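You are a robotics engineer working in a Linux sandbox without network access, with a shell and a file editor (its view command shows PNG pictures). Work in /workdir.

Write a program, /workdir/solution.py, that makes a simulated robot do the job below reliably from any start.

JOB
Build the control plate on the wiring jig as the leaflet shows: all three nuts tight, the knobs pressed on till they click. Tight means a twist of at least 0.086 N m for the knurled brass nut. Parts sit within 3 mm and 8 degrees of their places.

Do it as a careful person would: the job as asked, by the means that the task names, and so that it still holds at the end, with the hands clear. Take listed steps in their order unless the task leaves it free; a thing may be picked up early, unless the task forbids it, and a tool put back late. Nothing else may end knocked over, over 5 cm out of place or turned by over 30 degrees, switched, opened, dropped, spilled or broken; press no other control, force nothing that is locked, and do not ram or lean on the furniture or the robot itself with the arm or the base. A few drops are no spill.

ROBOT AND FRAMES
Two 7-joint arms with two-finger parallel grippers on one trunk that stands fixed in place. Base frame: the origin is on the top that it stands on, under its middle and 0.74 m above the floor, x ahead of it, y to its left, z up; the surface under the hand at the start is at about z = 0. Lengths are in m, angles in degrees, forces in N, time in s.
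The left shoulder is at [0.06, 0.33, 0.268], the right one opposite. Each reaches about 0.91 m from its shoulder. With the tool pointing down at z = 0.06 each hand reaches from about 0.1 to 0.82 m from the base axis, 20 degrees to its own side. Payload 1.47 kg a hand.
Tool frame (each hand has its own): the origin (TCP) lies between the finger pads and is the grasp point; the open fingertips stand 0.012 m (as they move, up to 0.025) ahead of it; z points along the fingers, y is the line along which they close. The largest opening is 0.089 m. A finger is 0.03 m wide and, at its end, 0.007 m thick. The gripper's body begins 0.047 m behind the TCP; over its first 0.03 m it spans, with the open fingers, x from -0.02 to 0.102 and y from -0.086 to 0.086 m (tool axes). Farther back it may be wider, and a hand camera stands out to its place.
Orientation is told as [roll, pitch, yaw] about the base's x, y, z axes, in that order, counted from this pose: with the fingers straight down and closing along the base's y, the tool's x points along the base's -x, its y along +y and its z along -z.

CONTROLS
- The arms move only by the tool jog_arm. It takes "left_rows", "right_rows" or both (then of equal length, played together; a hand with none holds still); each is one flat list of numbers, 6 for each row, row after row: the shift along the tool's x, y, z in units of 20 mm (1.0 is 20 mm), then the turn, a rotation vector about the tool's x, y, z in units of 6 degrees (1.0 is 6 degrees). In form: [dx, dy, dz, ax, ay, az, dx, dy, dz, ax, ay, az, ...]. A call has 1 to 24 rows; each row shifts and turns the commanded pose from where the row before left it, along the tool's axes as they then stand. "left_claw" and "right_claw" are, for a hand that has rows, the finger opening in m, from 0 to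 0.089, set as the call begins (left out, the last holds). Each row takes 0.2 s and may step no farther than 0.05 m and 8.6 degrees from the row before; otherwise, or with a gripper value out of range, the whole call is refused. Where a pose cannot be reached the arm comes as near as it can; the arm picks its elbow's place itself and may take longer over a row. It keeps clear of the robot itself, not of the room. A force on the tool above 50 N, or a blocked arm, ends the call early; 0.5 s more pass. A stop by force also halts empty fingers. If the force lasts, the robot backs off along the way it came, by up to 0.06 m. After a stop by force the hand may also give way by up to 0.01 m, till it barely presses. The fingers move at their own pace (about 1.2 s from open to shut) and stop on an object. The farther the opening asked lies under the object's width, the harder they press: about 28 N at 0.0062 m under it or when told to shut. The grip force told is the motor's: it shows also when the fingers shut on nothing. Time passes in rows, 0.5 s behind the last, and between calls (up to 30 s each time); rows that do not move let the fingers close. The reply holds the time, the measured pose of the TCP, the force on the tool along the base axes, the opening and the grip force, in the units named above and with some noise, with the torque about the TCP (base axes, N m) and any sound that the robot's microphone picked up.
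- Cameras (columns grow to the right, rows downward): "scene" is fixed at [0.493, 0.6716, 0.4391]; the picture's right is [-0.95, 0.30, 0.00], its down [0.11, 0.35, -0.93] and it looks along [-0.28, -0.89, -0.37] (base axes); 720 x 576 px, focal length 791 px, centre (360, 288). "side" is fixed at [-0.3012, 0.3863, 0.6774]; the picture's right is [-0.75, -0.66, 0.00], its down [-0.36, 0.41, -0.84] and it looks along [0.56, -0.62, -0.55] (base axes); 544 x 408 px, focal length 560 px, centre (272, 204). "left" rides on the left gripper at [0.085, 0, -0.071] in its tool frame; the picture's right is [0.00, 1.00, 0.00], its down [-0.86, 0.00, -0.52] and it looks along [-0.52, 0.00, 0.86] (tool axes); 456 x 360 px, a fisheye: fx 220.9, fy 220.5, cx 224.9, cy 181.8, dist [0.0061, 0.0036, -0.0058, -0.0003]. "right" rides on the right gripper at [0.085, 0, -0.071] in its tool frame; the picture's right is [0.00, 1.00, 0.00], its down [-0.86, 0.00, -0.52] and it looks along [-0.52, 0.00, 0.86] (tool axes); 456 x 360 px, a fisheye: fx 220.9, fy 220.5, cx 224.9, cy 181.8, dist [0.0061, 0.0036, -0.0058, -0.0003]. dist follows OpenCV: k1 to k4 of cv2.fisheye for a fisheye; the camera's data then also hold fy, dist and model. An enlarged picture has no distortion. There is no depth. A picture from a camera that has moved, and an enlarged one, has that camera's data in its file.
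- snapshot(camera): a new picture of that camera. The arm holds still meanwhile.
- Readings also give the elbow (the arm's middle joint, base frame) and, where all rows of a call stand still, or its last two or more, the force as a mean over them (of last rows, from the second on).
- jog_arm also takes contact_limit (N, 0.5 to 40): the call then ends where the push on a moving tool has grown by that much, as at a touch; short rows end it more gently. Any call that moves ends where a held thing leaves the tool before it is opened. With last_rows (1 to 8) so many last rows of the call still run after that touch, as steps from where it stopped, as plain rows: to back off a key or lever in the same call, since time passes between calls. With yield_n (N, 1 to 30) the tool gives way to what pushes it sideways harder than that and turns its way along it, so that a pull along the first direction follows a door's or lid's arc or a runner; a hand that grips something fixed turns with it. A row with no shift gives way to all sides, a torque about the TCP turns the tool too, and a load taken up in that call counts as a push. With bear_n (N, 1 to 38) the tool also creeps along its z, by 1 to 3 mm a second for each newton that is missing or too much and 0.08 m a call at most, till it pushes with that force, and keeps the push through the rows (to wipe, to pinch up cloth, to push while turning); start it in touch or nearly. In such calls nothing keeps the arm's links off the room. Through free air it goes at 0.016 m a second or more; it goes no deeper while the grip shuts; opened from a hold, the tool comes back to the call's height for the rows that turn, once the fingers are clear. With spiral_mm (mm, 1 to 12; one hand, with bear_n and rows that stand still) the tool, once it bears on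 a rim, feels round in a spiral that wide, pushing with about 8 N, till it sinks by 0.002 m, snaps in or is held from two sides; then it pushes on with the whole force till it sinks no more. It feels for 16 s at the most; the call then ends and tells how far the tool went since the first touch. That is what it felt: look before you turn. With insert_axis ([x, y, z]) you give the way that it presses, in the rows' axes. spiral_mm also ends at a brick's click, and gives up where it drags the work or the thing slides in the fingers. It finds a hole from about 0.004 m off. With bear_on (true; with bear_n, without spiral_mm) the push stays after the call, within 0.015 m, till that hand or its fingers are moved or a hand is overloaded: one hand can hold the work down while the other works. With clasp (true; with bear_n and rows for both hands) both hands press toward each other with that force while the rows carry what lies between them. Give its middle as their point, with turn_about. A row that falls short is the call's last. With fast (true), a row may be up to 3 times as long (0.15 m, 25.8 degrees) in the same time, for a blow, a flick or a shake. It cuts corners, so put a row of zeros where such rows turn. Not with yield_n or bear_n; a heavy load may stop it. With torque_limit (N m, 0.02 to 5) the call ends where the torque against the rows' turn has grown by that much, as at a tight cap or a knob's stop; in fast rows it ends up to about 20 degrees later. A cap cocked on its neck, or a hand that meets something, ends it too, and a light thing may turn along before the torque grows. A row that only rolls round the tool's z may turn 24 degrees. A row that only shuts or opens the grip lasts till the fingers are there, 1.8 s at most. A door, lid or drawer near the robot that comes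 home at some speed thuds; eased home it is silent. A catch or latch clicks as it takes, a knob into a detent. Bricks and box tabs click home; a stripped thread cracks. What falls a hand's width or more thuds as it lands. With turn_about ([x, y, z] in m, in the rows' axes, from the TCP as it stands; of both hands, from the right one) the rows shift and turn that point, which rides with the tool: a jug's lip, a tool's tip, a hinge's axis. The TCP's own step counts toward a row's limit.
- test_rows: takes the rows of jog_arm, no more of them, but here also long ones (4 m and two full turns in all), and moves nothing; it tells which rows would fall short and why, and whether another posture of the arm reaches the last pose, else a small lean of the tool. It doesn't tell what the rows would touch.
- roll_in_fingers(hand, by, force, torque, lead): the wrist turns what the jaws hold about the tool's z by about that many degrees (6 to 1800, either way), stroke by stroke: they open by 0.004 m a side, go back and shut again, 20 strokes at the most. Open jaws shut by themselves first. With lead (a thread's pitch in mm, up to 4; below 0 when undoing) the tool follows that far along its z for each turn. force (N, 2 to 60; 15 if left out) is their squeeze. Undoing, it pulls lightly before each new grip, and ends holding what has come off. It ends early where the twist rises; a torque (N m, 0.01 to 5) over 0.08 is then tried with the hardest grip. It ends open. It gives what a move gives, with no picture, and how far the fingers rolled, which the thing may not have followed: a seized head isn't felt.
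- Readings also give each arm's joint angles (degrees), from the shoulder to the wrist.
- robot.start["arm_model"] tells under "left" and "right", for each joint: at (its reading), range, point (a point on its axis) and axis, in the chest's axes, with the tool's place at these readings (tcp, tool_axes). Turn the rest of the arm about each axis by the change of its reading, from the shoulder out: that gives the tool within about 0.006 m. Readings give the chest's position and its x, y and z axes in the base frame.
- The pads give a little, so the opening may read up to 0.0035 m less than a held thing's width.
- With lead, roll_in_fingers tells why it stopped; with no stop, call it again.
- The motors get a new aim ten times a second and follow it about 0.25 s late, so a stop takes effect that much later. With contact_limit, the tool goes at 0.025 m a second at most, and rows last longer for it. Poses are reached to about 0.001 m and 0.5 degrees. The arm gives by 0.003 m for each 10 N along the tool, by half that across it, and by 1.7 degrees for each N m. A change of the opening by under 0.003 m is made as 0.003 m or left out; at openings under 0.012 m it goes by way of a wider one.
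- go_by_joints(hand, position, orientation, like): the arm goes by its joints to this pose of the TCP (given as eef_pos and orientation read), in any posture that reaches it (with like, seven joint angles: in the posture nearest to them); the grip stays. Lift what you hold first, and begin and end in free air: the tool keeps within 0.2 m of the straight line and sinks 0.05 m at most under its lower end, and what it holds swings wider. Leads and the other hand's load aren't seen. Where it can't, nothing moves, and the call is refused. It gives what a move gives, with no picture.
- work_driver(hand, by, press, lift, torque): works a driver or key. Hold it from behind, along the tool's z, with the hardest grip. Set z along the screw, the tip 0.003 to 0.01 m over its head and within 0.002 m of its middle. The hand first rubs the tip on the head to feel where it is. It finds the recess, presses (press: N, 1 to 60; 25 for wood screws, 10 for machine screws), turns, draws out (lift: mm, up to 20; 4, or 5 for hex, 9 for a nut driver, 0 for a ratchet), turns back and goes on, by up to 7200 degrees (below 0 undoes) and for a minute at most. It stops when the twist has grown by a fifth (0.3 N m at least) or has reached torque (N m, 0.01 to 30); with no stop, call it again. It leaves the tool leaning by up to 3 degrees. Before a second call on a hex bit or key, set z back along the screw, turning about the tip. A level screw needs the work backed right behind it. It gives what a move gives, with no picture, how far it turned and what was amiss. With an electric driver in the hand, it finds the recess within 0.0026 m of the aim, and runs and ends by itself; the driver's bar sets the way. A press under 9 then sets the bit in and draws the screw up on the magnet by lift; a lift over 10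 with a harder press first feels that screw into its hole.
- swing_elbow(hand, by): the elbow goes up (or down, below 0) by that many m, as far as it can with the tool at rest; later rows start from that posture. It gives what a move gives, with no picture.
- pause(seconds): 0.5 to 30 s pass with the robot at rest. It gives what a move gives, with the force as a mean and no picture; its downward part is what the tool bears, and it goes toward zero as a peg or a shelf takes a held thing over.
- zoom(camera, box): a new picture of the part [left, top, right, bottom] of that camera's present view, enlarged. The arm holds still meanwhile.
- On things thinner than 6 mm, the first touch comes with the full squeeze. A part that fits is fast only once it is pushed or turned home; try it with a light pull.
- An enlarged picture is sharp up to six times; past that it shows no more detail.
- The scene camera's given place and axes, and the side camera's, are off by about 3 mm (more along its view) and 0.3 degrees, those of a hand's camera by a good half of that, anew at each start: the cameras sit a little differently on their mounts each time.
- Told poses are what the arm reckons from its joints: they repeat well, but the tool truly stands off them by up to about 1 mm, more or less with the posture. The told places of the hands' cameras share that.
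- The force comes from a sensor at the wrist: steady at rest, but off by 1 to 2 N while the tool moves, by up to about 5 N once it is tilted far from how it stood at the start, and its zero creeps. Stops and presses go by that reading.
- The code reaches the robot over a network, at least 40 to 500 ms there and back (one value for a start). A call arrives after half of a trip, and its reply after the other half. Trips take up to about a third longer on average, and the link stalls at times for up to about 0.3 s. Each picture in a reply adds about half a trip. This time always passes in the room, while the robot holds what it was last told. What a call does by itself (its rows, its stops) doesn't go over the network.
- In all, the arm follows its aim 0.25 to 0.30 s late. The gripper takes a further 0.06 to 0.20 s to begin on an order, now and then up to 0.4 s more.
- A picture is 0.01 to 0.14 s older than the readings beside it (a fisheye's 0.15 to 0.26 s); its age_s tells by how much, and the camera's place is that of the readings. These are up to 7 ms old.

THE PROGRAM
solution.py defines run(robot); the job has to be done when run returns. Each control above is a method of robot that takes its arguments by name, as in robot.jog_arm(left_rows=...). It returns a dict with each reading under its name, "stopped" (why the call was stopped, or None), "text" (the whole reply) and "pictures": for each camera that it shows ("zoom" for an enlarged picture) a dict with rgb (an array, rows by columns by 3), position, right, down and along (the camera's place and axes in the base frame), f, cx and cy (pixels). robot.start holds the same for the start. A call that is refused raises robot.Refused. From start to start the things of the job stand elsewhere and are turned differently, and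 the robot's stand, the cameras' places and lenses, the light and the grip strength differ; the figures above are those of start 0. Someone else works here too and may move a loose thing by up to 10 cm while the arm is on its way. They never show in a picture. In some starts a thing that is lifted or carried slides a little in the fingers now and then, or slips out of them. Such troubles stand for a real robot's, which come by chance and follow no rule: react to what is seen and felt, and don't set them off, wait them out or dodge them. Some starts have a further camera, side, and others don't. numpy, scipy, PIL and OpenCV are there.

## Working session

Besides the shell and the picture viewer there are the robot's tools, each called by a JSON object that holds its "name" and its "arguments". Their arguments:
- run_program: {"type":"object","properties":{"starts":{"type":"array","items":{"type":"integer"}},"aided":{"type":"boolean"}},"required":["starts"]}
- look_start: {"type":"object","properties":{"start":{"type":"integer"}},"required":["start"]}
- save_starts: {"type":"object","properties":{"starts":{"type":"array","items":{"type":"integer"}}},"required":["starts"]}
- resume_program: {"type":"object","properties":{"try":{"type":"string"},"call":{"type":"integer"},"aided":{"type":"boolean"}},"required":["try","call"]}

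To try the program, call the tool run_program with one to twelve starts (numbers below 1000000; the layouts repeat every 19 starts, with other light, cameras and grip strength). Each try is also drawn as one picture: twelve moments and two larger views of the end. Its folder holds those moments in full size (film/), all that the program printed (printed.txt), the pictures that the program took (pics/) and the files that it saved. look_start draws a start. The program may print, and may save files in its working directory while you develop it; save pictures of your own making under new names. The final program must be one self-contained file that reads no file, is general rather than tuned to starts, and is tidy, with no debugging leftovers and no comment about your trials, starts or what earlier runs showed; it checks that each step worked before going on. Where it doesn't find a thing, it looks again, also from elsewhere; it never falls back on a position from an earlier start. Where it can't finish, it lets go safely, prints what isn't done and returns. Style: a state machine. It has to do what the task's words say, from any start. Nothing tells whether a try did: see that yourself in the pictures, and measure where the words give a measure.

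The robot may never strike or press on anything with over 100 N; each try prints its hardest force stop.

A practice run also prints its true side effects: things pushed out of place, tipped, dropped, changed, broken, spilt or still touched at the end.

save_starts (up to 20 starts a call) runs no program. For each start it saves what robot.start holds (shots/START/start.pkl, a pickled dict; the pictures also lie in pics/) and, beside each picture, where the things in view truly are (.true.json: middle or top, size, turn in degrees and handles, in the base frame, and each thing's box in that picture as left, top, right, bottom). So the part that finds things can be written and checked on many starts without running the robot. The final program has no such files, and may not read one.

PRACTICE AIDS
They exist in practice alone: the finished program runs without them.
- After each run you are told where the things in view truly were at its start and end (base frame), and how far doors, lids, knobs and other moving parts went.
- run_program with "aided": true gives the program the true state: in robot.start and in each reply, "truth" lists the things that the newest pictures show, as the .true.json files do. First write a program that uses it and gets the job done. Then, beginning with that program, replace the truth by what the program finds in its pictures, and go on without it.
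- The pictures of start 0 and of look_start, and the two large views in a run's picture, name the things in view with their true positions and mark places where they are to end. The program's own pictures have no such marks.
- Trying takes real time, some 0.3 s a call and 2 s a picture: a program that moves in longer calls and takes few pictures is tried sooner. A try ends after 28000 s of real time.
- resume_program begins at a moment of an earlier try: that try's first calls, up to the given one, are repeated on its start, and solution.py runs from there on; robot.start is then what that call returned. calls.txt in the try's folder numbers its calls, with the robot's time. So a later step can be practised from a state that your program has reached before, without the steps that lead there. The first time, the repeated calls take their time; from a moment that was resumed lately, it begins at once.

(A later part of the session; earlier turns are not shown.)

```bash
cd /workdir && cat src/40_survey.py src/50_bench.py
```

```text
# ------------------------------------------------------------------ the survey of the table

MAP_ORIGIN, MAP_SIZE = np.array([-60.0, -540.0]), (680, 900)       # maps have a pixel per mm, rows along x
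UNSEEN = (-2.0, 0.0, 0.0)       # the tint of places that no picture shows
TILE = 125.0                    # half the side of the patch of table that one survey picture is for


def map_point(row, column, z):
    return at_height(MAP_ORIGIN + [row, column], z)


class Survey:
    """Pictures of the whole table from above, and what they show."""

    def __init__(self, tiles):
        self.tiles = tiles          # pairs of a patch's middle and its picture

    def patches(self, z):
        """Each picture redrawn from straight above for things at this height, with its window in the map."""
        for middle, picture in self.tiles:
            low = np.maximum(np.round(middle[:2] - TILE - MAP_ORIGIN), 0).astype(int)
            high = np.minimum(low + 2 * int(TILE), MAP_SIZE)
            x, y = np.meshgrid(*[np.arange(low[k], high[k]) + MAP_ORIGIN[k] for k in (0, 1)], indexing="ij")
            pixels = picture.project(np.stack([x, y, np.full_like(x, z)], -1))
            shown = ((pixels > 2) & (pixels < picture.size - 3)).all(-1)
            smooth = cv2.GaussianBlur(picture.rgb.astype(np.float32), (0, 0), 0.5 * picture.pixels_per_mm(middle))
            logs = np.log(picture.sample(smooth, np.clip(pixels, 0, picture.size - 1)) + 10)
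            yield picture, np.s_[low[0]:high[0], low[1]:high[1]], logs, shown

    def tints(self, z):
        """Like patches, but giving how much brighter, redder and yellower than the table each place is."""
        patches = [(picture, window, logs @ np.float32([[1, 1, 0], [0, -1, 1], [0, 0, -1]]), shown)
                   for picture, window, logs, shown in self.patches(z)]
        table = np.median(np.concatenate([tint[shown][::20] for _, _, tint, shown in patches]), axis=0)
        for picture, window, tint, shown in patches:
            wood = shown & (abs(tint - table)[..., 1:] < 0.07).all(-1)
            yield picture, window, tint - (np.median(tint[wood], axis=0) if wood.mean() > 0.1 else table), shown

    def tint_map(self, z):
        whole = np.full(MAP_SIZE + (3,), UNSEEN, np.float32)
        for _, window, tint, shown in self.tints(z):
            whole[window][shown] = tint[shown]
        return cv2.blur(whole, (3, 3))

    def flat_shape(self, shape, z, yaws):
        """The place where a level shape, with its origin at this height, fits best, and its score."""
        points, tangents = shape.outline(1e4 * UP)
        maps = np.zeros((8,) + MAP_SIZE, np.float32)
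        for _, window, logs, shown in self.patches(z + points[:, 2].mean()):
            found = direction_maps(cv2.Sobel(logs, -1, 0, 1) / 8, cv2.Sobel(logs, -1, 1, 0) / 8, 3) * shown
            maps[(slice(None),) + window] = np.maximum(maps[(slice(None),) + window], found)
        maps = np.pad(maps[:, ::2, ::2], ((0, 0), (60, 60), (60, 60)))
        rows, columns = MAP_SIZE[0] // 2, MAP_SIZE[1] // 2
        best, best_score = None, -1.0
        for yaw in yaws:
            R = turn("z", yaw)
            normals = np.cross(tangents @ R.T, UP)
            scores = np.zeros((rows, columns), np.float32)
            for (i, j, _), k in zip(np.round(points @ R.T / 2).astype(int) + 60, direction_of(normals)):
                scores += maps[k, i:i + rows, j:j + columns]
            if scores.max() / len(points) > best_score:
                row, column = np.unravel_index(scores.argmax(), scores.shape)
                best, best_score = Body(shape, map_point(2 * row, 2 * column, z), R), scores.max() / len(points)
        return fit([picture for _, picture in self.tiles], best, [2, 2, 0, 0, 0, 2], reach=2.5), float(best_score)

    def spots(self, kind):
        """Places whose colour stands out as this kind's does: by how much, the point, and the picture."""
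        weights, inner, outer, least, z = SPOT_LOOKS[kind]
        spots = []
        for picture, window, tint, shown in self.tints(z):
            look = np.pad(tint @ np.float32(weights), outer, mode="edge")
            rings = []
            for radius in (inner, outer):
                offsets = np.round(ring(radius, 0, count=16)[:, :2]).astype(int) + outer
                rings.append(np.sort([look[i:i + shown.shape[0], j:j + shown.shape[1]] for i, j in offsets], axis=0))
            strength = cv2.GaussianBlur(rings[0][3:10].mean(0) - rings[1][7:13].mean(0), (0, 0), 1.5) * shown
            peaks = (strength > least) & (strength == cv2.dilate(strength, np.ones((15, 15), np.uint8)))
            for row, column in np.argwhere(peaks):
                if 8 < min(row, column, shown.shape[0] - row, shown.shape[1] - column):
                    point = map_point(row + window[0].start, column + window[1].start, z)
                    spots.append((float(strength[row, column]) / least, point, picture))
        kept = []
        for spot in sorted(spots, key=lambda spot: -spot[0]):
            if all(apart(spot[1], other[1]) > 14 for other in kept):
                kept.append(spot)
        return kept

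    @staticmethod
    def blobs(mask, least_area):
        """The points, in mm, of each large patch of the mask."""
        mask = cv2.morphologyEx(mask.astype(np.uint8), cv2.MORPH_OPEN, np.ones((4, 4), np.uint8))
        count, labels, sizes, _ = cv2.connectedComponentsWithStats(mask)
        return [np.float32(np.argwhere(labels == k) + MAP_ORIGIN)
                for k in range(1, count) if sizes[k, cv2.CC_STAT_AREA] > least_area]

    def boards(self):
        """The brown boards that lie on the table."""
        boards, tint = [], self.tint_map(BOARD_TOP - 3)
        for points in self.blobs((tint[..., 1] > 0.05) & (tint[..., 1] + tint[..., 2] > 0.17), 3500):
            middle, size, angle = cv2.minAreaRect(points)
            half = np.array(size) / 2 - 1
            boards.append(Body(Shape(boxes=[(np.r_[-half, 0], np.r_[half, BOARD_TOP])]),
                               at_height(middle, 0), turn("z", angle)))
        return boards

    def leaflets(self):
        """The leaflets that stand at the far side, each as a slab that leans back from its foot."""
        tint = self.tint_map(0)
        paper = (tint[..., 1] + tint[..., 2] < -0.12) & (tint[..., 0] > -0.8)
        paper[:, :int(-470 - MAP_ORIGIN[1])] = False
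        leaflets = []
        for points in self.blobs(paper, 800):
            if points[:, 0].max() < 560 or np.ptp(points[:, 1]) < 25:
                continue
            front = points[np.unique(points[:, 1], return_index=True)[1]].astype(float)
            apart_by = len(front) // 3
            slope = np.median((front[apart_by:, 0] - front[:-apart_by, 0]) / apart_by)
            off = front[:, 0] - slope * front[:, 1]
            foot = front[abs(off - np.median(off)) < 3]
            if len(foot) > 10:
                half = apart(foot[0], foot[-1]) / 2 + 10
                leaflets.append(Body(Shape(boxes=[([0, -half, -200], [150, half, 305])]),
                                     at_height((foot[0] + foot[-1]) / 2, 0),
                                     turn("z", -np.degrees(np.arctan(slope))) @ turn("y", 25)))
        return [one for one in leaflets if all(other.distance(one.p) > 0 for other in leaflets if other is not one)]

    def room(self):
        """A map of how far each place is from anything that is not bare table."""
        tint = self.tint_map(0)
        bare = (tint[..., 0] > -0.6) & (abs(tint[..., 1]) < 0.09) & (abs(tint[..., 2]) < 0.12)
        bare = cv2.morphologyEx(bare.astype(np.uint8), cv2.MORPH_CLOSE, np.ones((3, 3), np.uint8))
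        return cv2.distanceTransform(np.pad(bare, 1), cv2.DIST_L2, 5)[1:-1, 1:-1]


# For each kind: the blend of tints that marks it, a radius on it and one around it, the least
# contrast between the two, and the height at which it is looked for.
SPOT_LOOKS = {"pot": ([0, -0.5, -1], 7, 20, 0.12, 12.0),
              "nut": ([0, -1, 1], 6, 12, 0.15, 24.0),
              "knob": ([-1, 0, 0], 5, 17, 0.5, 12.0)}


# ------------------------------------------------------------------ what lies on the table

@dataclass(frozen=True)
class Kind:
    shape: Shape
    grip_z: float               # the height on its axis at which it is held
    width: float                # between the jaws
    extent: tuple               # a box that takes in the part: half sides, bottom and top
    seats: tuple                # the heights at which its bottom may be, once it is on the jig
    count: int


KINDS = {"pot": Kind(POT, 18.6, 9.0, (22, 14, 0, SHAFT_TOP), (POCKET_FLOOR,), 3),
         "plate": Kind(PLATE, PLATE_THICK / 2, 34.0, (20, 86, 0, PLATE_THICK), (PLATE_DOWN,), 1),
         "nut": Kind(NUT, NUT_HEIGHT / 2, 16.4, (12, 12, 0, 18), (NUT_DOWN, 32, NUT_LANDED), 3),
         "knob": Kind(KNOB, KNOB_HEIGHT / 2, 18.7, (13, 13, 0, KNOB_HEIGHT), (KNOB_DOWN, KNOB_LANDED), 3)}

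# What the hands keep off unseen: the wall, the part of the table that isn't surveyed, and the robot's own stands.
WALL = Body(Shape(boxes=[([-900, -900, -900], [2000, -545, 2000])]), np.zeros(3))
BEYOND = Body(Shape(boxes=[([150, 300, 0], [2000, 2000, 60]), ([450, 250, 0], [2000, 2000, 300])]), np.zeros(3))
STANDS = [Body(Shape(cylinders=[(68, 0, 20), (60, 20, 330)]), at_height(shoulder, 0)) for shoulder in SHOULDER.values()]
STANDS.append(Body(Shape(cylinders=[(58, 0, 130)]), np.array([-10.0, 0.0, 0.0])))


@dataclass(eq=False)
class Thing:
    """A loose part."""
    kind: str
    body: Body
    floor: float                # the height of what it stands on
    score: float = 1.0          # how well its outline fitted the picture
    spoilt: list = field(default_factory=list)      # grasps that ran into something
    regrips: int = 0            # how often it has been put down and taken anew

    @property
    def middle(self):
        return self.body.point([0, 0, KINDS[self.kind].grip_z])

    @property
    def posture(self):
        return "upright" if self.body.lean < 45 else "lying" if self.body.lean < 135 else "inverted"


def resting_poses(kind):
    """The ways a part can rest, in groups of one height: shape, height of its middle, rotations."""
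    lying = [turn("z", yaw) @ turn("y", 90) for yaw in range(0, 360, 15)]
    if kind == "knob":
        return [(KNOB, 9.0, [np.eye(3)]), (KNOB, 9.0, [turn("x", 180)]), (KNOB, KNOB_RADIUS, lying)]
    if kind == "pot":
        return [(POT_BODY, 18.6, [np.eye(3)]), (POT_BODY, 12.1, lying)]
    if kind == "nut":
        return [(NUT, NUT_HEIGHT / 2, [np.eye(3)]), (NUT, 8.1, lying)]
    return [(PLATE, PLATE_THICK / 2, [np.eye(3)])]


def comes_to_rest(kind, body, floor):
    """How a part will stand when it is let go like this."""
    axis = body.R[:, 2]
    lean = 90 * round(body.lean / 90)
    R = turn("z", bearing(axis) if lean == 90 else body.yaw) @ turn("y", lean)
    middle = min(resting_poses(kind), key=lambda group: abs(group[2][0][2, 2] - R[2, 2]))[1]
    grip_z = KINDS[kind].grip_z
    return Body(body.shape, at_height(body.point([0, 0, grip_z]), floor + middle) - grip_z * R[:, 2], R)


def find_in_hand(picture, expected, kind):
    """The held part as the picture shows it, and its support; it may have slid between the pads.

    One picture tells little of a small part's distance, so that is taken to hang as low as it was gripped.
    """
    axes, middle, guesses = picture.tool_axes, expected.point([0, 0, kind.grip_z]), []
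    for along, tilt in product(np.arange(-12, 12.1, 0.75), range(-24, 25, 4)):
        spin = swivel(np.radians(tilt) * axes[:, 1])
        guesses.append(Body(expected.shape, middle + along * axes[:, 0] + spin @ (expected.p - middle), spin @ expected.R))
    doubt = {PLATE: [2, 1, 2, 1, 3, 2], POT: [2, 1, 0, 1, 3, 4]}.get(kind.shape, [2, 1, 0, 1, 3, 0])
    bodies = [fit([picture], body, doubt, axes=axes) for body in (expected, picture.search(guesses, 0, 1.5)[0])]
    scores = [picture.support(body) for body in bodies]
    best = int(scores[1] > scores[0] + 0.05)
    return bodies[best], scores[best]


class Bench:
    """What is known of the table and of the work on the jig."""

    def __init__(self):
        self.jig = self.rest = self.room = None
        self.boards, self.leaflets, self.pegs, self.loose = [], [], [], []
        self.fitted = {kind: {} for kind in KINDS}      # for each kind, the bodies by pocket

    def pocket(self, slot, z):
        return at_height(self.jig.point([0, PITCH * slot, 0]), z + self.jig.p[2] - JIG_TOP)

    def place(self, kind, slot):
        return Body(KINDS[kind].shape, self.pocket(slot, KINDS[kind].seats[0]), self.jig.R)

    def due(self):
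        """The kind of part that is to be fitted next, or None."""
        return next((name for name, kind in KINDS.items() if len(self.fitted[name]) < kind.count), None)

    def doubtful(self):
        """The places on the jig at which a mishap may have changed something."""
        kind = self.due()
        places = [(kind, slot) for slot in SLOTS[:KINDS[kind].count] if slot not in self.fitted[kind]] if kind else []
        return [("pot", slot) for slot in self.fitted["pot"] if kind in ("pot", "plate")] + places

    def candidates(self, kind):
        """The loose parts of this kind that were seen best, or what is in the plate's way."""
        parts = sorted((thing for thing in self.loose if thing.kind == kind), key=lambda thing: -thing.score)
        parts = parts[:KINDS[kind].count - len(self.fitted[kind])]
        if kind == "plate" and parts:
            riders = [thing for thing in self.loose if thing.floor == parts[0].floor + PLATE_THICK]
            return riders or parts
        return parts

    def built(self):
        return [body for bodies in self.fitted.values() for body in bodies.values()]

    def obstacles(self, but=None):
        fixed = [self.jig, WALL, BEYOND] + STANDS + self.boards + self.leaflets + self.pegs + self.built()
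        return fixed + [self.rest] * (self.rest is not None) + [thing.body for thing in self.loose if thing is not but]

    def floors(self, kind, picture, point, middle):
        """The heights on which a part, whose middle is this high and is seen at this point, may stand."""
        plates = [thing.body for thing in self.loose if thing.kind == "plate"] + list(self.fitted["plate"].values())
        tops = [(BOARD_TOP, board) for board in self.boards] + [(JIG_TOP, self.jig)]
        tops += [(plate.p[2] + PLATE_THICK, plate) for plate in plates]
        floors, buried = [], False
        for top, support in tops:
            if support.distance(at_height(picture.along_ray(point, top + middle), top - 1)) < 2:
                floors.append(top)
            buried |= support.distance(at_height(picture.along_ray(point, middle), top - 1)) == 0
        if kind == "nut" and BOARD_TOP in floors:
            floors.append(NUT_ON_PEG)
        if kind == "pot" and JIG_TOP in floors:
            floors += [POCKET_FLOOR, 17.5]
        return floors + [0.0] * (not buried or not floors)

    def recognise(self, kind, picture, point, radius):
        """The part of this kind that fits the picture best near this point, in any resting pose."""
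        best, others = None, [self.jig] + self.boards
        step = max(0.6, 1.6 / picture.pixels_per_mm(point))
        for shape, middle, rotations in resting_poses(kind):
            for floor in self.floors(kind, picture, point, middle):
                centre = picture.along_ray(point, floor + middle)
                bodies = [Body(shape, centre - KINDS[kind].grip_z * R[:, 2], R) for R in rotations]
                body, _ = picture.search(bodies, radius, step, others)
                upright_pot = kind == "pot" and len(rotations) == 1
                if upright_pot:
                    bodies = [Body(POT, body.p, turn("z", yaw)) for yaw in range(0, 360, 8)]
                    body, _ = picture.search(bodies, step, step, others)
                body = fit([picture], body, [2, 2, 0, 0, 0, 8 * (upright_pot or len(rotations) > 1)], others=others)
                score = picture.support(body, others) - 0.08 * (body.lean > 135)    # upside down is rare
                if best is None or score > best.score:
                    best = Thing(kind, body, floor, score)
        return best

    def recognise_plate(self, picture, thing):
        """The plate near where it was thought to be; off its rest it may lie at any height and aslant."""
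        others, was = [other.body for other in self.loose if other is not thing], thing.body
        body, _ = picture.search([replace(was, R=turn("z", a) @ was.R) for a in range(-4, 5)], 8, 1, others)
        body = fit([picture], body, [2, 2, 0.3, 0, 0, 2], others=others)
        if thing.floor == REST_TOP and picture.support(body, others) > 0.7:
            return Thing("plate", body, REST_TOP, picture.support(body, others))
        guesses = [Body(PLATE, picture.along_ray(was.p, z), turn("z", was.yaw) @ turn("xy", (pitch, roll)))
                   for z, pitch, roll in product(range(0, 50, 4), range(-15, 16, 3), range(-30, 31, 15))]
        body = fit([picture], picture.search(guesses, 5, 1.5, others)[0], [3, 3, 5, 8, 8, 3], reach=3, others=others)
        return Thing("plate", body, 0.0, picture.support(body, others))

    def look_again(self, thing, arm):
        """Corrects what is known of a loose part by a close picture; tells whether it is still there."""
        if thing.kind == "plate":
            picture = arm.look(thing.body.point(1.15 * corners(*KINDS["plate"].extent)))
            seen = self.recognise_plate(picture, thing)
        else:
            picture = arm.look_at(thing.middle, 14 + max(KINDS[thing.kind].extent[:2]))
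            seen = self.recognise(thing.kind, picture, thing.middle, 12)
        log(f"look {thing.kind} {seen.posture} {seen.middle} moved {seen.middle - thing.middle} yaw {seen.body.yaw:.0f} floor {seen.floor} s{seen.score:.2f}") #D
        show(picture, "look", seen.body) #D
        if seen.score < 0.55:
            return False
        thing.body, thing.floor, thing.score = seen.body, seen.floor, seen.score
        return True

    def find_stem(self, shape, slot, picture, others):
        """Where the threaded stem of a fitted pot stands."""
        stem, _ = picture.search([Body(shape, self.pocket(slot, POCKET_FLOOR))], 5, 0.5, others)
        stem = fit([picture], stem, [1, 1, 0.1, 0, 0, 0], reach=1, others=others)
        log(f"stem {stem.p - self.pocket(slot, POCKET_FLOOR)} s{picture.support(stem, others):.2f}") #D
        show(picture, "stem", stem, others=others) #D
        if picture.support(stem, others) < 0.55:
            raise Trouble("the pot's stem is not in sight")
        return stem

    def find_seated(self, kind, slot, picture):
        """The part of this kind that the picture shows at its place on the jig, or None."""
        place = self.place(kind, slot)
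        if kind == "nut":
            body, score = self.find_threaded_nut(slot, picture)
        else:
            others = {"pot": [self.jig], "plate": [body for body in self.built() if body.shape is not PLATE]}.get(kind, [])
            body, _ = picture.search([place], 5, 0.5, others)
            doubt = {"pot": [1, 1, 0.2, 2, 2, 4], "plate": [1, 1, 0.2, 1, 1, 2], "knob": [1, 1, 0.2, 0, 0, 0]}[kind]
            body = fit([picture], body, doubt, reach=1, others=others)
            score = picture.support(body, others)
            if kind == "pot":
                score = min(score, 0.15 + picture.support(replace(body, shape=SHAFT)))
        log(f"seated? {kind} {slot} off {body.p - place.p} lean {body.lean:.1f} yaw {wrap(body.yaw - place.yaw):.1f} s{score:.2f}") #D
        show(picture, "seat", body) #D
        return body if score > 0.58 and body.lean < 4 and apart(body.p, place.p) < 5 else None

    def find_threaded_nut(self, slot, picture):
        """A nut around this pocket's stem, and its support; the shaft's end tells how high it sits."""
        stem = Body(SHAFT, self.pocket(slot, POCKET_FLOOR))
        nuts = [Body(NUT, self.pocket(slot, z)) for z in KINDS["nut"].seats]
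        nut, _ = picture.search(nuts, 5, 0.5, [stem])
        nut = fit([picture], nut, [1, 1, 0, 0, 0, 0], reach=1, others=[replace(stem, p=at_height(nut.p, stem.p[2]))])
        top = nut.point([0, 0, NUT_HEIGHT])
        stems = [replace(stem, p=at_height(picture.along_ray(top, z + NUT_HEIGHT), stem.p[2])) for z in np.arange(27, 39, 0.25)]
        scores = [picture.support(stem) for stem in stems]
        best = int(np.argmax(scores))
        nut = Body(NUT, at_height(stems[best].p, 27 + 0.25 * best))
        log(f"   shaft s{scores[best]:.2f}") #D
        return nut, min(picture.support(nut, [stems[best]]) + 0.1, scores[best] + 0.15)

    def take_in(self, survey):
        """Replaces what was known of the loose things by what the survey shows."""
        self.loose, self.boards, self.room = [], survey.boards(), survey.room()
        plate = None if self.fitted["plate"] else self.find_plate(survey)
        if plate is not None:
            self.loose.append(plate)
            if plate.floor == REST_TOP and (self.rest is None or plate.score > 0.85):
                self.rest = replace(plate.body, shape=REST)
        self.leaflets = survey.leaflets()
        for kind in ("knob", "pot", "nut"):
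            for strength, point, picture in survey.spots(kind)[:16]:
                if not self.explains(picture, point):
                    thing = self.recognise(kind, picture, point, 7)
                    thing.score *= min(strength, 1.6) / 1.6
                    if thing.score > 0.33:
                        self.loose.append(thing)
        self.pegs = [peg for peg in self.pegs if any(board.distance(peg.p) == 0 for board in self.boards)]
        self.pegs += [Body(PEG, at_height(thing.body.p, 1)) for thing in self.loose
                      if thing.kind == "nut" and thing.floor > 10 and self.jig.distance(at_height(thing.body.p, 5)) > 0]

    def find_plate(self, survey):
        best = None
        for floor in (REST_TOP, 0.0, 30.0):
            body, score = survey.flat_shape(PLATE, floor, range(-90, 90, 3))
            if score > (0.45 if best is None else best.score + 0.03):
                best = Thing("plate", body, floor, score)
            if score > 0.85:
                break
        return best

    def explains(self, picture, point):
        """Whether something known already lies where the picture shows this point."""
        ray = np.array([picture.along_ray(point, z) for z in range(2, 58, 4)])
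        small = [thing.body for thing in self.loose if thing.kind != "plate"]
        small += [body for body in self.built() if body.shape is not PLATE]
        return (any(body.distance(ray).min() < 1 for body in small) or point[1] < -520
                or any(body.shape.hides(body.own(ray[2:3]), body.own(picture.eye))[0] for body in self.leaflets + STANDS))

    def free_spots(self, but, radius):
        """Places on the bare table with this much room around them, the handiest first."""
        spots = np.array([[x, y, 3.0] for x in range(160, 460, 20) for y in range(-320, 200, 20)])
        rows, columns = np.round(spots[:, :2] - MAP_ORIGIN).astype(int).T
        room = np.min([self.room[rows, columns]] + [body.distance(spots) for body in self.obstacles(but)], axis=0)
        reach = np.hypot(*(spots - SHOULDER["left"])[:, :2].T)
        cost = abs(reach - 430) / 8 - np.minimum(room, radius + 45)
        chosen = []
        for k in np.argsort(cost):
            if room[k] > radius and 260 < reach[k] < 640 and all(apart(spots[k], other) > 55 for other in chosen):
                chosen.append(at_height(spots[k], 0))
        return chosen
```

```bash
cd /workdir && cat src/60_plan.py
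```

```text
# ------------------------------------------------------------------ planning grasps and ways

TRAVEL_HEIGHT = 108.0           # of the TCP: what it carries then clears the finished plate
HOVER = 42.0                    # how far above a grasp the hand takes its last look
LANDING = 16.0                  # from how far above the table a part is put down by feel
FLIP_FROM, FLIP_TO = 60.0, -20.0        # tilts that tip a held part over; it settles the rest by itself


@lru_cache
def hand_points(opening):
    """Points on the outside of the fingers, the gripper, its camera and the wrist, in tool axes."""
    tip, points = tip_ahead(opening), []
    for side, up in product((-1, 1), (0, 5, 10, 16, 23, 32, 42)):
        inner, link = opening / 2, np.interp(up, [0, 25, 45], [7, 13, 20])
        points += [[x, side * (inner + y), tip - up] for x in (-15, -10, -5, 0, 5, 10, 15) for y in (0, 7)]
        points += [[x, side * (inner + link), tip - up] for x in (-8, 0, 8)]
    points += product((-27, 0, 27), (-68, -34, 0, 34, 68), (-42,))
    points += product((-38, 0, 38), (-52, 0, 52), (-100, -150))
    points += product((-60,), (-20, 20), (-82, -128))
    points += product((66, 104), (-18, 18), (-56, -94))
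    rings = [ring(radius, z, count=20)[:, :3] for radius, z in ((60, -170), (110, -200), (126, -247), (110, -295))]
    return np.concatenate([np.array(points, float)] + rings)


def clearance(poses, openings, obstacles):
    """For each pose, how far the hand stays from the obstacles."""
    openings = np.broadcast_to(np.ceil(openings), len(poses))
    points = np.array([pose.p + hand_points(opening) @ pose.R.T for pose, opening in zip(poses, openings)])
    return np.min([body.distance(points).min(1) for body in obstacles], axis=0)


def lowest_corner(pose, tip):
    return pose.p[2] + tip * pose.R[2, 2] - 15 * abs(pose.R[2, 0])


@dataclass
class Grasp:
    pose: Pose
    opening: float
    cost: float
    then_tilt: float            # the tilt at which the part is put down again, if it must be


def holds_for(thing):
    """The ways to hold a part: yaw, tilt, shift along the pads, the tilt to put it down with, and a cost."""
    around, slants, shifts = range(0, 360, 15), (12, -12, 22, -22, 34, 45), (0, 4, -4, 8, -8, 10, -10, 12, -12)
    if thing.kind == "plate":
        return [(thing.body.yaw + side, 0, shift, 0, abs(shift) / 25) for side in (90, 270) for shift in range(-48, 49, 4)]
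    if thing.posture == "upright":
        shifts = (0,) if thing.kind == "pot" else shifts
        lugs = {yaw: abs(wrap(yaw - thing.body.yaw - 180)) / 120 * (thing.kind == "pot") for yaw in around}
        return ([(yaw, 0, shift, 0, lugs[yaw] + abs(shift) / 4) for yaw in around for shift in shifts]
                + [(yaw, tilt, 0, tilt, 10 + abs(tilt) / 10) for yaw in around for tilt in slants])
    top = bearing(thing.body.R[:, 2])
    flips = around if thing.posture == "inverted" else [top]
    holds = [(yaw, tilt, 0, tilt + FLIP_TO - FLIP_FROM, (FLIP_FROM - tilt) / 4) for yaw in flips for tilt in (FLIP_FROM, 50)]
    if thing.kind == "pot":
        return holds + [(top, 0, 12, 0, 10), (top + 180, 0, -12, 0, 10)] + [(top, tilt, 0, tilt, 12) for tilt in (40, 25)]
    for yaw in top + np.array(around):
        skew = max(0, span(thing, yaw) - KINDS[thing.kind].width)
        holds += [(yaw, 0, shift, 0, 10 + skew + abs(shift) / 4) for shift in shifts]
        holds += [(yaw, tilt, 0, tilt, 12 + skew + abs(tilt) / 10) for tilt in slants]
    return holds


def span(thing, yaw):
    """How wide a part is between jaws at this yaw."""
    kind = KINDS[thing.kind]
    if thing.posture != "lying" or thing.kind == "pot":
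        return kind.width
    skew = np.radians(yaw - bearing(thing.body.R[:, 2]))
    return kind.width * abs(np.cos(skew)) + 2 * kind.grip_z * abs(np.sin(skew))


def grasp_pose(thing, yaw, tilt, shift):
    """Level pads overlap the part's middle; tilted ones hold it near their lower corner."""
    overlap = {"pot": 18.6 - POT_FACE, "plate": 2.6, "nut": 1.8, "knob": 4.5}[thing.kind]
    if tilt:
        shift, overlap = (-8, 3.5) if thing.kind == "knob" else (-10, 1.2)
        shift *= np.sign(tilt)
    if thing.kind == "plate":
        overlap += (abs(shift) + 17) * np.sin(np.radians(thing.body.lean))
    tip = tip_ahead(KINDS[thing.kind].width)
    pose = Pose.placing([shift, 0, tip - overlap], thing.middle, yaw, tilt)
    ground = BOARD_TOP if thing.floor == NUT_ON_PEG else 0 if thing.floor == REST_TOP else thing.floor
    return pose.shifted(max(0, ground + 1.2 - lowest_corner(pose, tip)) * UP)


def grasps_for(thing, arm, bench):
    """The grasps that keep the hand clear of other things, the best first."""
    holds = [(grasp_pose(thing, *hold[:3]), *hold[3:]) for hold in holds_for(thing)]
    holds = [hold for hold in holds if arm.may_reach(hold[0]) and not any(
        abs(wrap(hold[0].yaw - bad.yaw, 180)) < 25 and apart(hold[0].p, bad.p) < 6 for bad in thing.spoilt)]
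    if thing.kind == "pot" and thing.posture == "upright":
        holds = [hold for hold in holds if hold[0].tilt or 25 < winding_at_jig(bench, hold[0].yaw - thing.body.yaw) < 335]
    if not holds:
        return []
    grasps, here, poses = [], arm.winding(arm.pose), [hold[0] for hold in holds]
    for play, penalty in ((10, 0), (5, 2)):
        openings = [span(thing, pose.yaw) + play for pose in poses]
        gaps = clearance(poses, openings, bench.obstacles(thing))
        for (pose, then_tilt, cost), opening, gap in zip(holds, openings, gaps):
            winding = arm.winding(pose)
            awkward = max(0, abs(winding - 180) - 110) / 40 + abs(winding - here) / 400
            if gap > 0.7:
                grasps.append(Grasp(pose, opening, cost + penalty + awkward + 1.5 * max(0, 5 - gap), then_tilt))
    return sorted(grasps, key=lambda grasp: grasp.cost)


def winding_at_jig(bench, yaw_on_pot):
    """The left wrist's winding when a pot, held at this yaw from its lugs, is over the jig."""
    return (bench.jig.yaw + yaw_on_pot - bearing(bench.jig.p - SHOULDER["left"])) % 360


def rolling_yaw(bench):
    """The yaw from which the left wrist has room for long strokes on a nut."""
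    return bearing(bench.jig.p - SHOULDER["left"]) + 265


def hub_pose(arm, height, winding):
    """A pose over the middle of the table, from which the arm gets anywhere."""
    heading = -55 if arm.name == "left" else 42
    return Pose(at_height(arm.shoulder + 400 * level(heading), height), heading + np.clip(winding, 20, 340))


def aside(arm):
    return Pose(at_height(arm.shoulder + [300, 0, 0], 420), 90)


def park(arm):
    """Folds the arm upward over its own shoulder, out of the other one's way."""
    arm.move(aside(arm))
    arm.call("swing_elbow", hand=arm.name, by=0.3)
    arm.move(Pose(at_height(arm.shoulder + [70, 0, 0], 560), 90))


def survey_poses(from_elsewhere):
    """The middles of the table's patches, each with a pose from which the left camera sees it."""
    shift = np.array([15, -45, -30]) * from_elsewhere
    strips = [(70, 205, 18), (270, 270, 12), (470, 345, 5)]       # the patch's x, the camera's x, the tilt
    for y in (190, -10, -210, -410):
        for x, eye_x, tilt in strips:
            eye = np.array([eye_x, np.clip(y, -110 if x > 400 else -150, 130), 400]) + shift
            yield np.array([x, y, 0.0]), Pose.placing(CAMERA_PLACE, eye, 0, tilt)
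        strips.reverse()


def routes(arm, here, goal, lowest):
    """Ways over everything, each from above the one pose to above the other; the plainest first."""
    for height, detour in product((lowest, TRAVEL_HEIGHT + 70), (None, "turned", "upright")):
        ends = [pose.at_height(max(pose.p[2], height)) for pose in (here, goal)]
        hubs = [hub_pose(arm, pose.p[2], arm.winding(pose)) for pose in ends if detour]
        if detour == "turned":      # to and from the hub, the hand stays turned as it is at the ends
            hubs = [replace(hub_pose(arm, hub.p[2], arm.winding(hub) + wrap(pose.yaw - hub.yaw)), tilt=min(pose.tilt, 25))
                    for hub, pose in zip(hubs, ends)]
        yield [ends[0], *hubs, ends[1]]


def find_way(arm, bench, goal, *then, lowest=TRAVEL_HEIGHT):
    """Poses that lead over everything to the goal, from where the arm can go on as given; or None."""
    here, obstacles = arm.pose, bench.obstacles()
    if apart(here.p, goal.p) < 15 and abs(arm.winding(goal) - arm.winding(here)) < 20 and abs(here.tilt - goal.tilt) < 2:
        return [goal] if not then or arm.reaches(goal, *then) else None
    for way in routes(arm, here, goal, lowest):
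        steps = [step for step in arm.path(way, 40, 20) if step.p[2] >= min(way[0].p[2], way[-1].p[2])]
        margin = min(10.0, 0.9 * clearance([way[0], way[-1]], 30, obstacles).min())
        if clearance(steps, 30, obstacles).min() > margin and arm.reaches(*way, goal, *then):
            return way + [goal]
    return None


def choose_grasp(thing, arm, bench):
    """The best grasp that the arm can reach, and the way to just above it; or two Nones."""
    failed = []
    for grasp in grasps_for(thing, arm, bench):
        pose = grasp.pose
        if not any(pose.tilt == other.tilt and abs(wrap(pose.yaw - other.yaw)) < 40 for other in failed):
            way = find_way(arm, bench, pose.shifted(HOVER * UP), pose)
            if way is not None:
                return grasp, way
            failed.append(pose)
    return None, None


def placings(thing, held, tilt, arm, bench):
    """Poses that put a held part on a free place, each with the part as it then comes to rest."""
    kind = KINDS[thing.kind]
    if thing.kind == "plate":
        places = [(bench.rest.p, [bench.rest.yaw + 90, bench.rest.yaw + 270])]
    else:
        places = [(spot, range(0, 360, 30)) for spot in bench.free_spots(thing, np.hypot(*kind.extent[:2]) + 12)[:8]]
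    for spot, yaws in places:
        for yaw in sorted(yaws, key=lambda yaw: abs(arm.winding(Pose(spot, yaw)) - 180)):
            pose = Pose.placing(held.point([0, 0, kind.grip_z]), spot, yaw, tilt)
            body = Body(held.shape, pose.p + pose.R @ held.p, pose.R @ held.R)
            pose = pose.shifted((spot[2] - body.lowest()) * UP)
            if arm.may_reach(pose) and clearance([pose], kind.width + 9, bench.obstacles())[0] > (0.5 if spot[2] else 6):
                yield pose, Thing(thing.kind, comes_to_rest(thing.kind, body, spot[2]), spot[2])


def choose_place(thing, held, tilt, arm, left, bench):
    """The way to just above a place where the left hand can take the held part well, and that place's height."""
    second_best = []
    for pose, then in placings(thing, held, tilt, arm, bench):
        cost = grasp_cost(then, left, bench)
        way = find_way(arm, bench, pose.shifted(LANDING * UP), pose) if cost < 2 else None
        if way is not None:
            return way, then.floor
        if cost >= 2:
            second_best.append((cost, pose, then.floor))
    for _, pose, floor in sorted(second_best, key=lambda option: option[0]):
        way = find_way(arm, bench, pose.shifted(LANDING * UP), pose)
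        if way is not None:
            return way, floor
    raise Trouble(f"there is no place to put the {thing.kind}")


def grasp_cost(thing, arm, bench):
    return min((grasp.cost for grasp in grasps_for(thing, arm, bench)), default=100)
```

```bash
cd /workdir && cat src/70_job.py
```

```text
# ------------------------------------------------------------------ the job

TIGHT = 0.13                    # N m; the job asks for 0.086 at least
PATIENCE = 12                   # how many troubles are put up with


class Job:
    """The state machine: each state is a method that returns the next one, or None at the end."""

    def __init__(self, robot):
        readings = dict(robot.start)
        self.robot = robot
        self.left, self.right = Arm(robot, "left", readings), Arm(robot, "right", readings)
        self.arm, self.bench = self.left, Bench()       # the other arm is parked
        self.thing = self.grasp = self.held = self.slot = self.last_survey = None
        self.tight, self.clicked = set(), set()
        self.surveys = self.troubles = 0
        self.calibrated = self.straight = False

    def run(self, state=None):
        state = state or self.prepare
        while state is not None:
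            try:
                log(f"--- {state.__name__} t={self.left.readings['clock']:.0f} {self.arm.read('joint angles').round().astype(int)[[2, 4, 5]]}") #D
                if state.__name__ in ("choose", "recover"): snap.save(globals(), self, state.__name__) #D
                state = state()
            except (Trouble, self.robot.Refused) as trouble:
                print(f"Trouble in {state.__name__}: {trouble}")
                log(f"TROUBLE in {state.__name__}: {trouble}") #D
                self.troubles += 1
                state = self.recover if self.troubles < PATIENCE else self.give_up if state != self.give_up else None
        print("Not done: " + "; ".join(self.missing()) if self.missing() else "The control plate is built.")

    def missing(self):
        fitted = self.bench.fitted
        counts = (("pots not in the jig", 3 - len(fitted["pot"])), ("plate not on the pots", 1 - len(fitted["plate"])),
                  ("nuts not tight", 3 - len(self.tight)), ("knobs not clicked", 3 - len(self.clicked)))
        return [f"{count} {what}" for what, count in counts if count]

    # Helpers that the states share.

    def go(self, goal, opening=None, lowest=TRAVEL_HEIGHT):
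        """Takes the working hand over everything to the goal."""
        way = find_way(self.arm, self.bench, goal, lowest=lowest)
        if way is None:
            raise Trouble(f"the {self.arm.name} hand has no way to {goal.p.round()}")
        self.arm.move(*way, opening=opening)

    def change_arms(self):
        arm = self.arm
        self.go(hub_pose(arm, 250, arm.winding(arm.pose)))
        park(arm)
        self.arm = self.right if arm is self.left else self.left
        self.arm.move(aside(self.arm), hub_pose(self.arm, 250, 180), opening=0)

    def over_slot(self, height, yaw, **options):
        self.go(Pose(at_height(self.bench.pocket(self.slot, 0), height), yaw), **options)

    def check_hold(self):
        """Skewed jaws may turn a part square as they shut, so its width is known only within limits."""
        widths = (span(self.thing, self.grasp.pose.yaw), KINDS[self.thing.kind].width)
        if not (self.arm.squeezing and min(widths) - 3 < self.arm.opening < max(widths) + 3):
            raise Trouble(f"the fingers do not hold the {self.thing.kind}: they are {self.arm.opening:.1f} mm apart")

    def let_go(self):
        """Opens the fingers a little and lifts them off the part."""
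        self.held = None
        self.arm.grip(self.arm.opening + 9)
        self.arm.rise(20)

    def see_held(self, also):
        """Looks how the part sits in the fingers; the picture takes in these points as well.

        Returns the picture and the part, or None for a part that has slid too far to be fitted as it is.
        """
        arm, kind = self.arm, KINDS[self.thing.kind]
        picture = arm.look(np.r_[arm.in_room(self.held).point(corners(*kind.extent)), also])
        self.check_hold()
        expected = arm.in_room(self.held)
        body, score = find_in_hand(picture, expected, kind)
        log(f"held {arm.in_hand(body).p} moved {(body.p - expected.p) @ arm.R} lean {body.lean:.1f} yaw {body.yaw:.1f} s{score:.2f}") #D
        show(picture, "held", body) #D
        if score < 0.4:
            return picture, None
        self.held = arm.in_hand(body)
        leeway = 1 + 0.4 * self.thing.regrips
        slid = kind.shape is not PLATE and abs((body.p - expected.p) @ arm.R[:, 0]) > 1.8 * leeway
        return picture, None if slid or body.lean > 3.5 * leeway else body

    def lower(self, pose, start, end, seat, force, spiral):
        """Lowers the held part along the pose's upright line, from one height of its bottom to another.

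        Where it is held up above the height of its seat, it feels around for the hole.  Returns the height reached.
        """
        arm = self.arm
        arm.settle(pose.shifted((start - (pose.p + pose.R @ self.held.p)[2]) * UP))
        touched = arm.feel((end - start) * UP)
        log(f"  lowered to {arm.in_room(self.held).p[2]:.1f} touch {touched} off {(arm.p - pose.p)[:2]}") #D
        if touched and arm.in_room(self.held).p[2] > seat:
            arm.bear(force, spiral_mm=spiral)
            log(f"  spiral to {arm.in_room(self.held).p[2]:.1f} off {(arm.p - pose.p)[:2]} {arm.readings['stopped']}") #D
        return arm.in_room(self.held).p[2]

    def centre(self, kind, slot):
        """Shuts the fingers on a fitted pot or the plate right at its place, which slides it there."""
        arm, width = self.arm, KINDS[kind].width
        tips = PLATE_DOWN + (1.5 if kind == "pot" else -1.5)
        pose = Pose(at_height(self.bench.jig.point([0.2, PITCH * slot, 0]), tips + tip_ahead(width)), self.bench.jig.yaw - 90)
        self.go(pose.at_height(TRAVEL_HEIGHT))
        arm.move(pose.shifted(26 * UP), opening=width + 16)
        arm.feel(-18 * UP)
        arm.settle(pose.shifted(8 * UP))
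        if not arm.feel(-8 * UP):
            arm.grip(width - 3)
            arm.settle(pose)
            arm.grip(width + 9)
        arm.rise(25)

    def seated(self, kind, slot):
        """Looks from above whether a part of this kind sits at its place, and notes that down."""
        arm, bench = self.arm, self.bench
        yaw = bench.jig.yaw - 90 if kind == "plate" else arm.pose.yaw
        self.go(Pose(at_height(bench.pocket(slot, 0), TRAVEL_HEIGHT), yaw))
        if arm.opening < KINDS[kind].width + 7:
            arm.grip(KINDS[kind].width + 10)
        picture = arm.look(bench.place(kind, slot).point(1.15 * corners(*KINDS[kind].extent)))
        body = bench.find_seated(kind, slot, picture)
        bench.fitted[kind].pop(slot, None)
        if body is not None:
            bench.fitted[kind][slot] = body
        return body is not None

    def true_up(self, kind, slot):
        """Sees to it that a pot, or the plate with its pots, has not crept toward the pockets' slots."""
        bench = self.bench
        for attempt in range(4):
            if not self.seated(kind, slot):
                raise Trouble(f"the {kind} is not at its place")
            body, place = bench.fitted[kind][slot], bench.place(kind, slot)
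            ends = (-PITCH, PITCH) if kind == "plate" else (0,)
            if attempt == 3 or max(apart(body.point([0, y, 0]), place.point([0, y, 0])) for y in ends) < 1.1 + 0.3 * attempt:
                return
            self.centre(kind, slot)

    # The states.

    def prepare(self):
        park(self.right)
        return self.survey

    def survey(self):
        """Photographs the table patch by patch; every other time, from other places."""
        if self.arm is not self.left:
            self.change_arms()
        arm, tiles = self.arm, []
        self.surveys += 1
        for middle, pose in survey_poses(self.surveys % 2 == 0):
            if not tiles and self.bench.jig is not None:
                self.go(hub_pose(arm, 250, 50))
            arm.move(pose, opening=0)
            tiles.append((middle, arm.look(middle + corners(TILE, TILE, 0, 20))))
        self.last_survey = Survey(tiles)
        return self.take_stock if self.calibrated else self.calibrate

    def calibrate(self):
        """Finds the jig and, by looking at it from all sides, how the left camera sits on its mount."""
        arm, pictures = self.arm, []
        jig, score = self.last_survey.flat_shape(JIG, JIG_TOP, range(160, 201, 2))
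        if score < 0.55:
            raise Trouble("the jig is not in sight")
        self.bench.jig = jig
        heading = bearing(jig.p - arm.shoulder)
        for winding, height in ((55, 200), (55, 85), (145, 85), (235, 85), (325, 85), (145, 200)):
            arm.move(Pose(at_height(jig.p, height), heading + winding), opening=89)
            pictures.append(arm.look(jig.point(corners(30, 70 if height < 100 else 105, 0, 0))))
        jig = fit(pictures, jig, [3, 3, 0.5, 0.1, 0.1, 2], reach=5, mount_doubt=np.array([2, 2, 2, 0.2, 0.2, 0.2]))
        log(f"jig {jig.p} {jig.yaw:.1f} s{score:.2f}", [round(picture.support(jig), 2) for picture in pictures], arm.mount[:3], np.degrees(arm.mount[3:])) #D
        if np.median([picture.support(jig) for picture in pictures]) < 0.45:
            arm.mount = np.zeros(6)
            raise Trouble("the pictures of the jig do not agree")
        self.bench.jig, self.calibrated = jig, True
        return self.take_stock

    def take_stock(self):
        self.bench.take_in(self.last_survey)
        log_bench(self.bench) #D
        return self.choose

    def choose(self):
        """Takes up the next step in the leaflet's order."""
        bench = self.bench
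        kind = bench.due()
        unfinished = [(self.tighten, slot) for slot in bench.fitted["nut"] if slot not in self.tight]
        unfinished += [(self.press, slot) for slot in bench.fitted["knob"] if slot not in self.clicked]
        if self.arm is not self.left:
            self.change_arms()
        if unfinished:
            state, self.slot = unfinished[0]
            return state
        if kind in ("knob", None) and not self.straight:
            return self.straighten
        if kind is None:
            return self.retire
        self.slot = next(slot for slot in SLOTS if slot not in bench.fitted[kind])
        parts = bench.candidates(kind)
        if not parts:
            raise Trouble(f"no {kind} is in sight")
        self.thing = min(parts, key=lambda part: grasp_cost(part, self.left, bench) + apart(part.middle, bench.jig.p) / 40)
        return self.approach

    def approach(self):
        """Brings a hand over the part, and looks again till the planned grasp holds good."""
        bench = self.bench
        for attempt in range(5):
            self.grasp, way = choose_grasp(self.thing, self.arm, bench)
            if way is None and self.arm is self.left and self.thing.kind != "plate":
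                self.change_arms()
                self.grasp, way = choose_grasp(self.thing, self.arm, bench)
            if way is None:
                self.thing.spoilt.clear()
                raise Trouble(f"there is no way to take the {self.thing.kind} at {self.thing.middle.round()}")
            log(f"grasp {self.arm.name} {self.thing.kind} {self.grasp.pose.p} yaw {self.grasp.pose.yaw:.0f} tilt {self.grasp.pose.tilt} open {self.grasp.opening} cost {self.grasp.cost:.1f}") #D
            if attempt and np.linalg.norm(self.arm.p - way[-1].p) < 15 and Rotation.from_matrix(self.arm.R.T @ way[-1].R).magnitude() < 0.3:
                return self.take
            self.arm.move(*way, opening=self.grasp.opening)
            if not bench.look_again(self.thing, self.arm):
                raise Trouble(f"the {self.thing.kind} is no longer at {self.thing.middle.round()}")
        raise Trouble(f"the looks at the {self.thing.kind} do not agree")

    def take(self):
        """Feels down to the grasp, shuts the fingers and lifts the part.

        The fingertips come to rest on a pot's face, and on what a plate lies on if that isn't its rest.
        """
        arm, thing, pose = self.arm, self.thing, self.grasp.pose
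        straight = pose.tilt == 0 and thing.posture == "upright"
        lands = straight and (thing.kind == "pot" or thing.kind == "plate" and thing.floor != REST_TOP)
        thing.spoilt.append(pose)
        arm.move(pose.shifted(HOVER * UP), opening=self.grasp.opening)
        arm.feel(-(HOVER - 6) * UP, step=4)
        if arm.p[2] < pose.p[2] + 8:
            arm.settle(pose.shifted(6 * UP), within=0.5)
            arm.feel(-(6 + 3 * lands) * UP)
        log(f"at grasp off {arm.p - pose.p}") #D
        if arm.p[2] > pose.p[2] + 2.2:
            raise Trouble(f"the fingers met something {arm.p[2] - pose.p[2]:.0f} mm above the grasp")
        arm.grip(max(min(span(thing, pose.yaw), KINDS[thing.kind].width) - 10, 0))
        log(f"width {arm.opening:.1f}") #D
        self.check_hold()
        self.held = arm.in_hand(thing.body)
        self.held.p[1] -= self.held.point([0, 0, KINDS[thing.kind].grip_z])[1]
        self.bench.loose.remove(thing)
        arm.move(arm.pose.shifted(12 * UP), step=3)
        ready = arm is self.left and straight and thing.kind == self.bench.due()
        return getattr(self, f"fit_{thing.kind}") if ready else self.set_down

    def set_down(self):
        """Puts the held part on a free place, from where the left hand can take it well."""
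        arm, thing = self.arm, self.thing
        self.check_hold()
        way, floor = choose_place(thing, self.held, self.grasp.then_tilt, arm, self.left, self.bench)
        arm.move(*way)
        touched = arm.feel(-(LANDING + 3) * UP, limit=2.5)
        thing.body, thing.floor, thing.spoilt = comes_to_rest(thing.kind, arm.in_room(self.held), floor), floor, []
        log(f"set down at {arm.in_room(self.held).p} lean {arm.in_room(self.held).lean:.0f} touch {touched}") #D
        thing.regrips += 1
        self.bench.loose.append(thing)
        self.let_go()
        self.thing = None
        return self.choose

    def fit_pot(self):
        arm, bench = self.arm, self.bench
        pocket = bench.pocket(self.slot, JIG_TOP)
        self.over_slot(88, arm.pose.yaw + bench.jig.yaw - arm.in_room(self.held).yaw)
        picture, pot = self.see_held(pocket + corners(24, 24, 0, 0))
        if pot is None:
            return self.set_down
        jig = fit([picture], bench.jig, [1, 1, 0, 0, 0, 0.2], others=[pot] + bench.built())
        pose = Pose.placing(self.held.p, pocket + jig.p - bench.jig.p, arm.pose.yaw + wrap(jig.yaw - pot.yaw))
        if self.lower(pose, JIG_TOP + 3, POCKET_FLOOR - 4, seat=POCKET_FLOOR + 2.5, force=8, spiral=3) > POCKET_FLOOR + 3:
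            raise Trouble("the pot does not go into its pocket")
        self.let_go()
        self.true_up("pot", self.slot)
        return self.choose

    def fit_plate(self):
        arm, bench = self.arm, self.bench
        self.over_slot(84, bench.jig.yaw - 90, lowest=84)
        _, plate = self.see_held(bench.jig.point(corners(20, 60, 0, 0)))
        if plate is None:
            return self.set_down
        stems = np.array([bench.fitted["pot"][slot].point([0, 0, BUSHING_TOP]) for slot in (-1, 0, 1)])
        yaw = arm.pose.yaw + wrap(bearing(stems[2] - stems[0]) - 90 - plate.yaw, 180)
        pose = Pose.placing(self.held.p, stems.mean(0), yaw)
        if (self.lower(pose, 52, 40, seat=43, force=4, spiral=3) > 43
                or self.lower(pose, 40, PLATE_DOWN - 4, seat=PLATE_DOWN + 2.5, force=4, spiral=2) > PLATE_DOWN + 3):
            raise Trouble("the plate does not go down over the pots")
        self.let_go()
        self.true_up("plate", 0)
        return self.choose

    def fit_nut(self):
        """Once the nut is over the shaft it may catch on the thread, so it is never lifted from there."""
        arm, bench = self.arm, self.bench
        self.over_slot(86, rolling_yaw(bench))
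        picture, nut = self.see_held(bench.pocket(self.slot, 0) + corners(12, 12, 28, 48))
        if nut is None:
            return self.set_down
        stem = bench.find_stem(STEM, self.slot, picture, [nut])
        pose = Pose.placing(self.held.p, stem.p, arm.pose.yaw)
        arm.settle(pose.shifted((51 - stem.p[2]) * UP))
        if arm.feel(-10 * UP):
            raise Trouble("the nut does not pass over the shaft")
        bench.fitted["nut"][self.slot] = Body(NUT, at_height(stem.p, NUT_LANDED))
        self.lower(pose, 41, NUT_LANDED - 4, seat=NUT_LANDED + 1.2, force=4, spiral=2)
        centred, self.held = np.hypot(*self.held.p[:2]) < 1.5, None
        return self.roll if centred else self.tighten

    def tighten(self):
        """Takes hold anew of a nut that is on its thread."""
        arm, bench = self.arm, self.bench
        arm.grip(KINDS["nut"].width + 10)
        self.over_slot(TRAVEL_HEIGHT, rolling_yaw(bench))
        if not self.seated("nut", self.slot):
            raise Trouble("the nut is not on its thread")
        nut = bench.fitted["nut"][self.slot]
        pose = Pose(nut.p + (TIP + 1.2) * UP, arm.pose.yaw)
        arm.settle(pose.shifted(8 * UP))
        arm.feel(-8 * UP)
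        return self.roll

    def roll(self):
        """Runs the nut down its thread till the twist has risen, twice over."""
        arm, stops, thread_left = self.arm, 0, NUT_LANDED - NUT_DOWN
        for _ in range(5):
            reply = arm.call("roll_in_fingers", hand=arm.name, by=90 if stops else 1800, force=15, torque=TIGHT, lead=0.8)
            arm.resync()
            log(f"rolled {reply.get('fingers rolled')} at {arm.p - self.bench.pocket(self.slot, 0)} yaw {arm.pose.yaw:.0f} {reply['stopped']}") #D
            stops += "rose to the torque" in (reply["stopped"] or "")
            if stops == 2 or (reply["stopped"] and not stops):
                break
            thread_left = max(0, thread_left - 0.8 * reply["fingers rolled"] / 360)
            too_high = arm.p[2] - TIP - self.bench.pocket(self.slot, NUT_DOWN + 1 + thread_left)[2]
            if too_high > 0.8:
                arm.feel(-too_high * UP)
        arm.rise(20)
        if not (self.seated("nut", self.slot) and stops == 2 and self.bench.fitted["nut"][self.slot].p[2] < NUT_DOWN + 2):
            raise Trouble("the nut did not come tight")
        self.tight.add(self.slot)
        return self.choose

    def straighten(self):
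        self.true_up("plate", 0)
        self.straight = True
        return self.choose

    def fit_knob(self):
        arm, bench = self.arm, self.bench
        self.over_slot(96, bench.jig.yaw - 90)
        picture, knob = self.see_held(bench.pocket(self.slot, 0) + corners(12, 12, 28, 48))
        if knob is None:
            return self.set_down
        stem = bench.find_stem(STEM_WITH_NUT, self.slot, picture, [knob])
        arm.heard.clear()
        if self.lower(Pose.placing(self.held.p, stem.p, arm.pose.yaw), 51, KNOB_DOWN - 3, seat=42, force=5, spiral=2.5) > 43.5:
            raise Trouble("the knob does not go onto the shaft")
        self.let_go()
        if not self.seated("knob", self.slot):
            raise Trouble("the knob is not on the shaft")
        return self.choose

    def press(self):
        """Presses the knob with the shut fingertips, harder and harder, till it clicks."""
        arm, knob = self.arm, self.bench.fitted["knob"][self.slot]
        pose = Pose(at_height(knob.p, KNOB_LANDED + KNOB_HEIGHT + tip_ahead(0)), self.bench.jig.yaw - 90)

        def snapped():
            return any("snap" in sound for sound in arm.heard)

        self.go(pose.shifted(20 * UP), opening=0)
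        arm.settle(pose.shifted(6 * UP), within=0.6)
        if not arm.feel(-11 * UP):
            self.bench.fitted["knob"].pop(self.slot)
            raise Trouble("the fingertips missed the knob")
        was_down = arm.p[2] < pose.p[2] - 0.8 * (KNOB_LANDED - KNOB_DOWN)
        log(f"knob top {arm.p[2] - tip_ahead(0):.1f} {arm.heard}") #D
        arm.push([*range(8, 40, 4), 40, 40, 40], snapped)
        arm.rise(22)
        if not (self.seated("knob", self.slot) and (snapped() or was_down)):
            raise Trouble("the knob did not click")
        arm.heard.clear()
        self.clicked.add(self.slot)
        self.straight = len(self.clicked) < 3
        return self.choose

    def retire(self):
        self.go(hub_pose(self.arm, 250, 120))

    def recover(self):
        """Gets the hand free, sees whether the part has reached its place anyhow, and looks at the table anew."""
        arm = self.arm
        arm.resync()
        if self.thing is not None and self.thing.kind == "nut" and self.slot in self.bench.fitted["nut"]:
            self.held = None
        if self.held is not None and arm.squeezing:
            arm.rise(max(0, 85 - arm.p[2]))
            return self.set_down
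        self.held = None
        if arm.squeezing:
            arm.grip(arm.opening + 8)
        arm.rise(max(0, TRAVEL_HEIGHT - arm.p[2]))
        if self.calibrated and arm is self.left:
            for kind, slot in self.bench.doubtful():
                self.seated(kind, slot)
        return self.survey

    def give_up(self):
        """Lays down what the hand holds, right where it is, and lifts the hand clear."""
        arm = self.arm
        arm.resync()
        if arm.squeezing:
            if self.held is not None:
                arm.feel(-arm.p[2] * UP)
            arm.grip(arm.opening + 9)
        arm.rise(100)


def run(robot):
    Job(robot).run()
```

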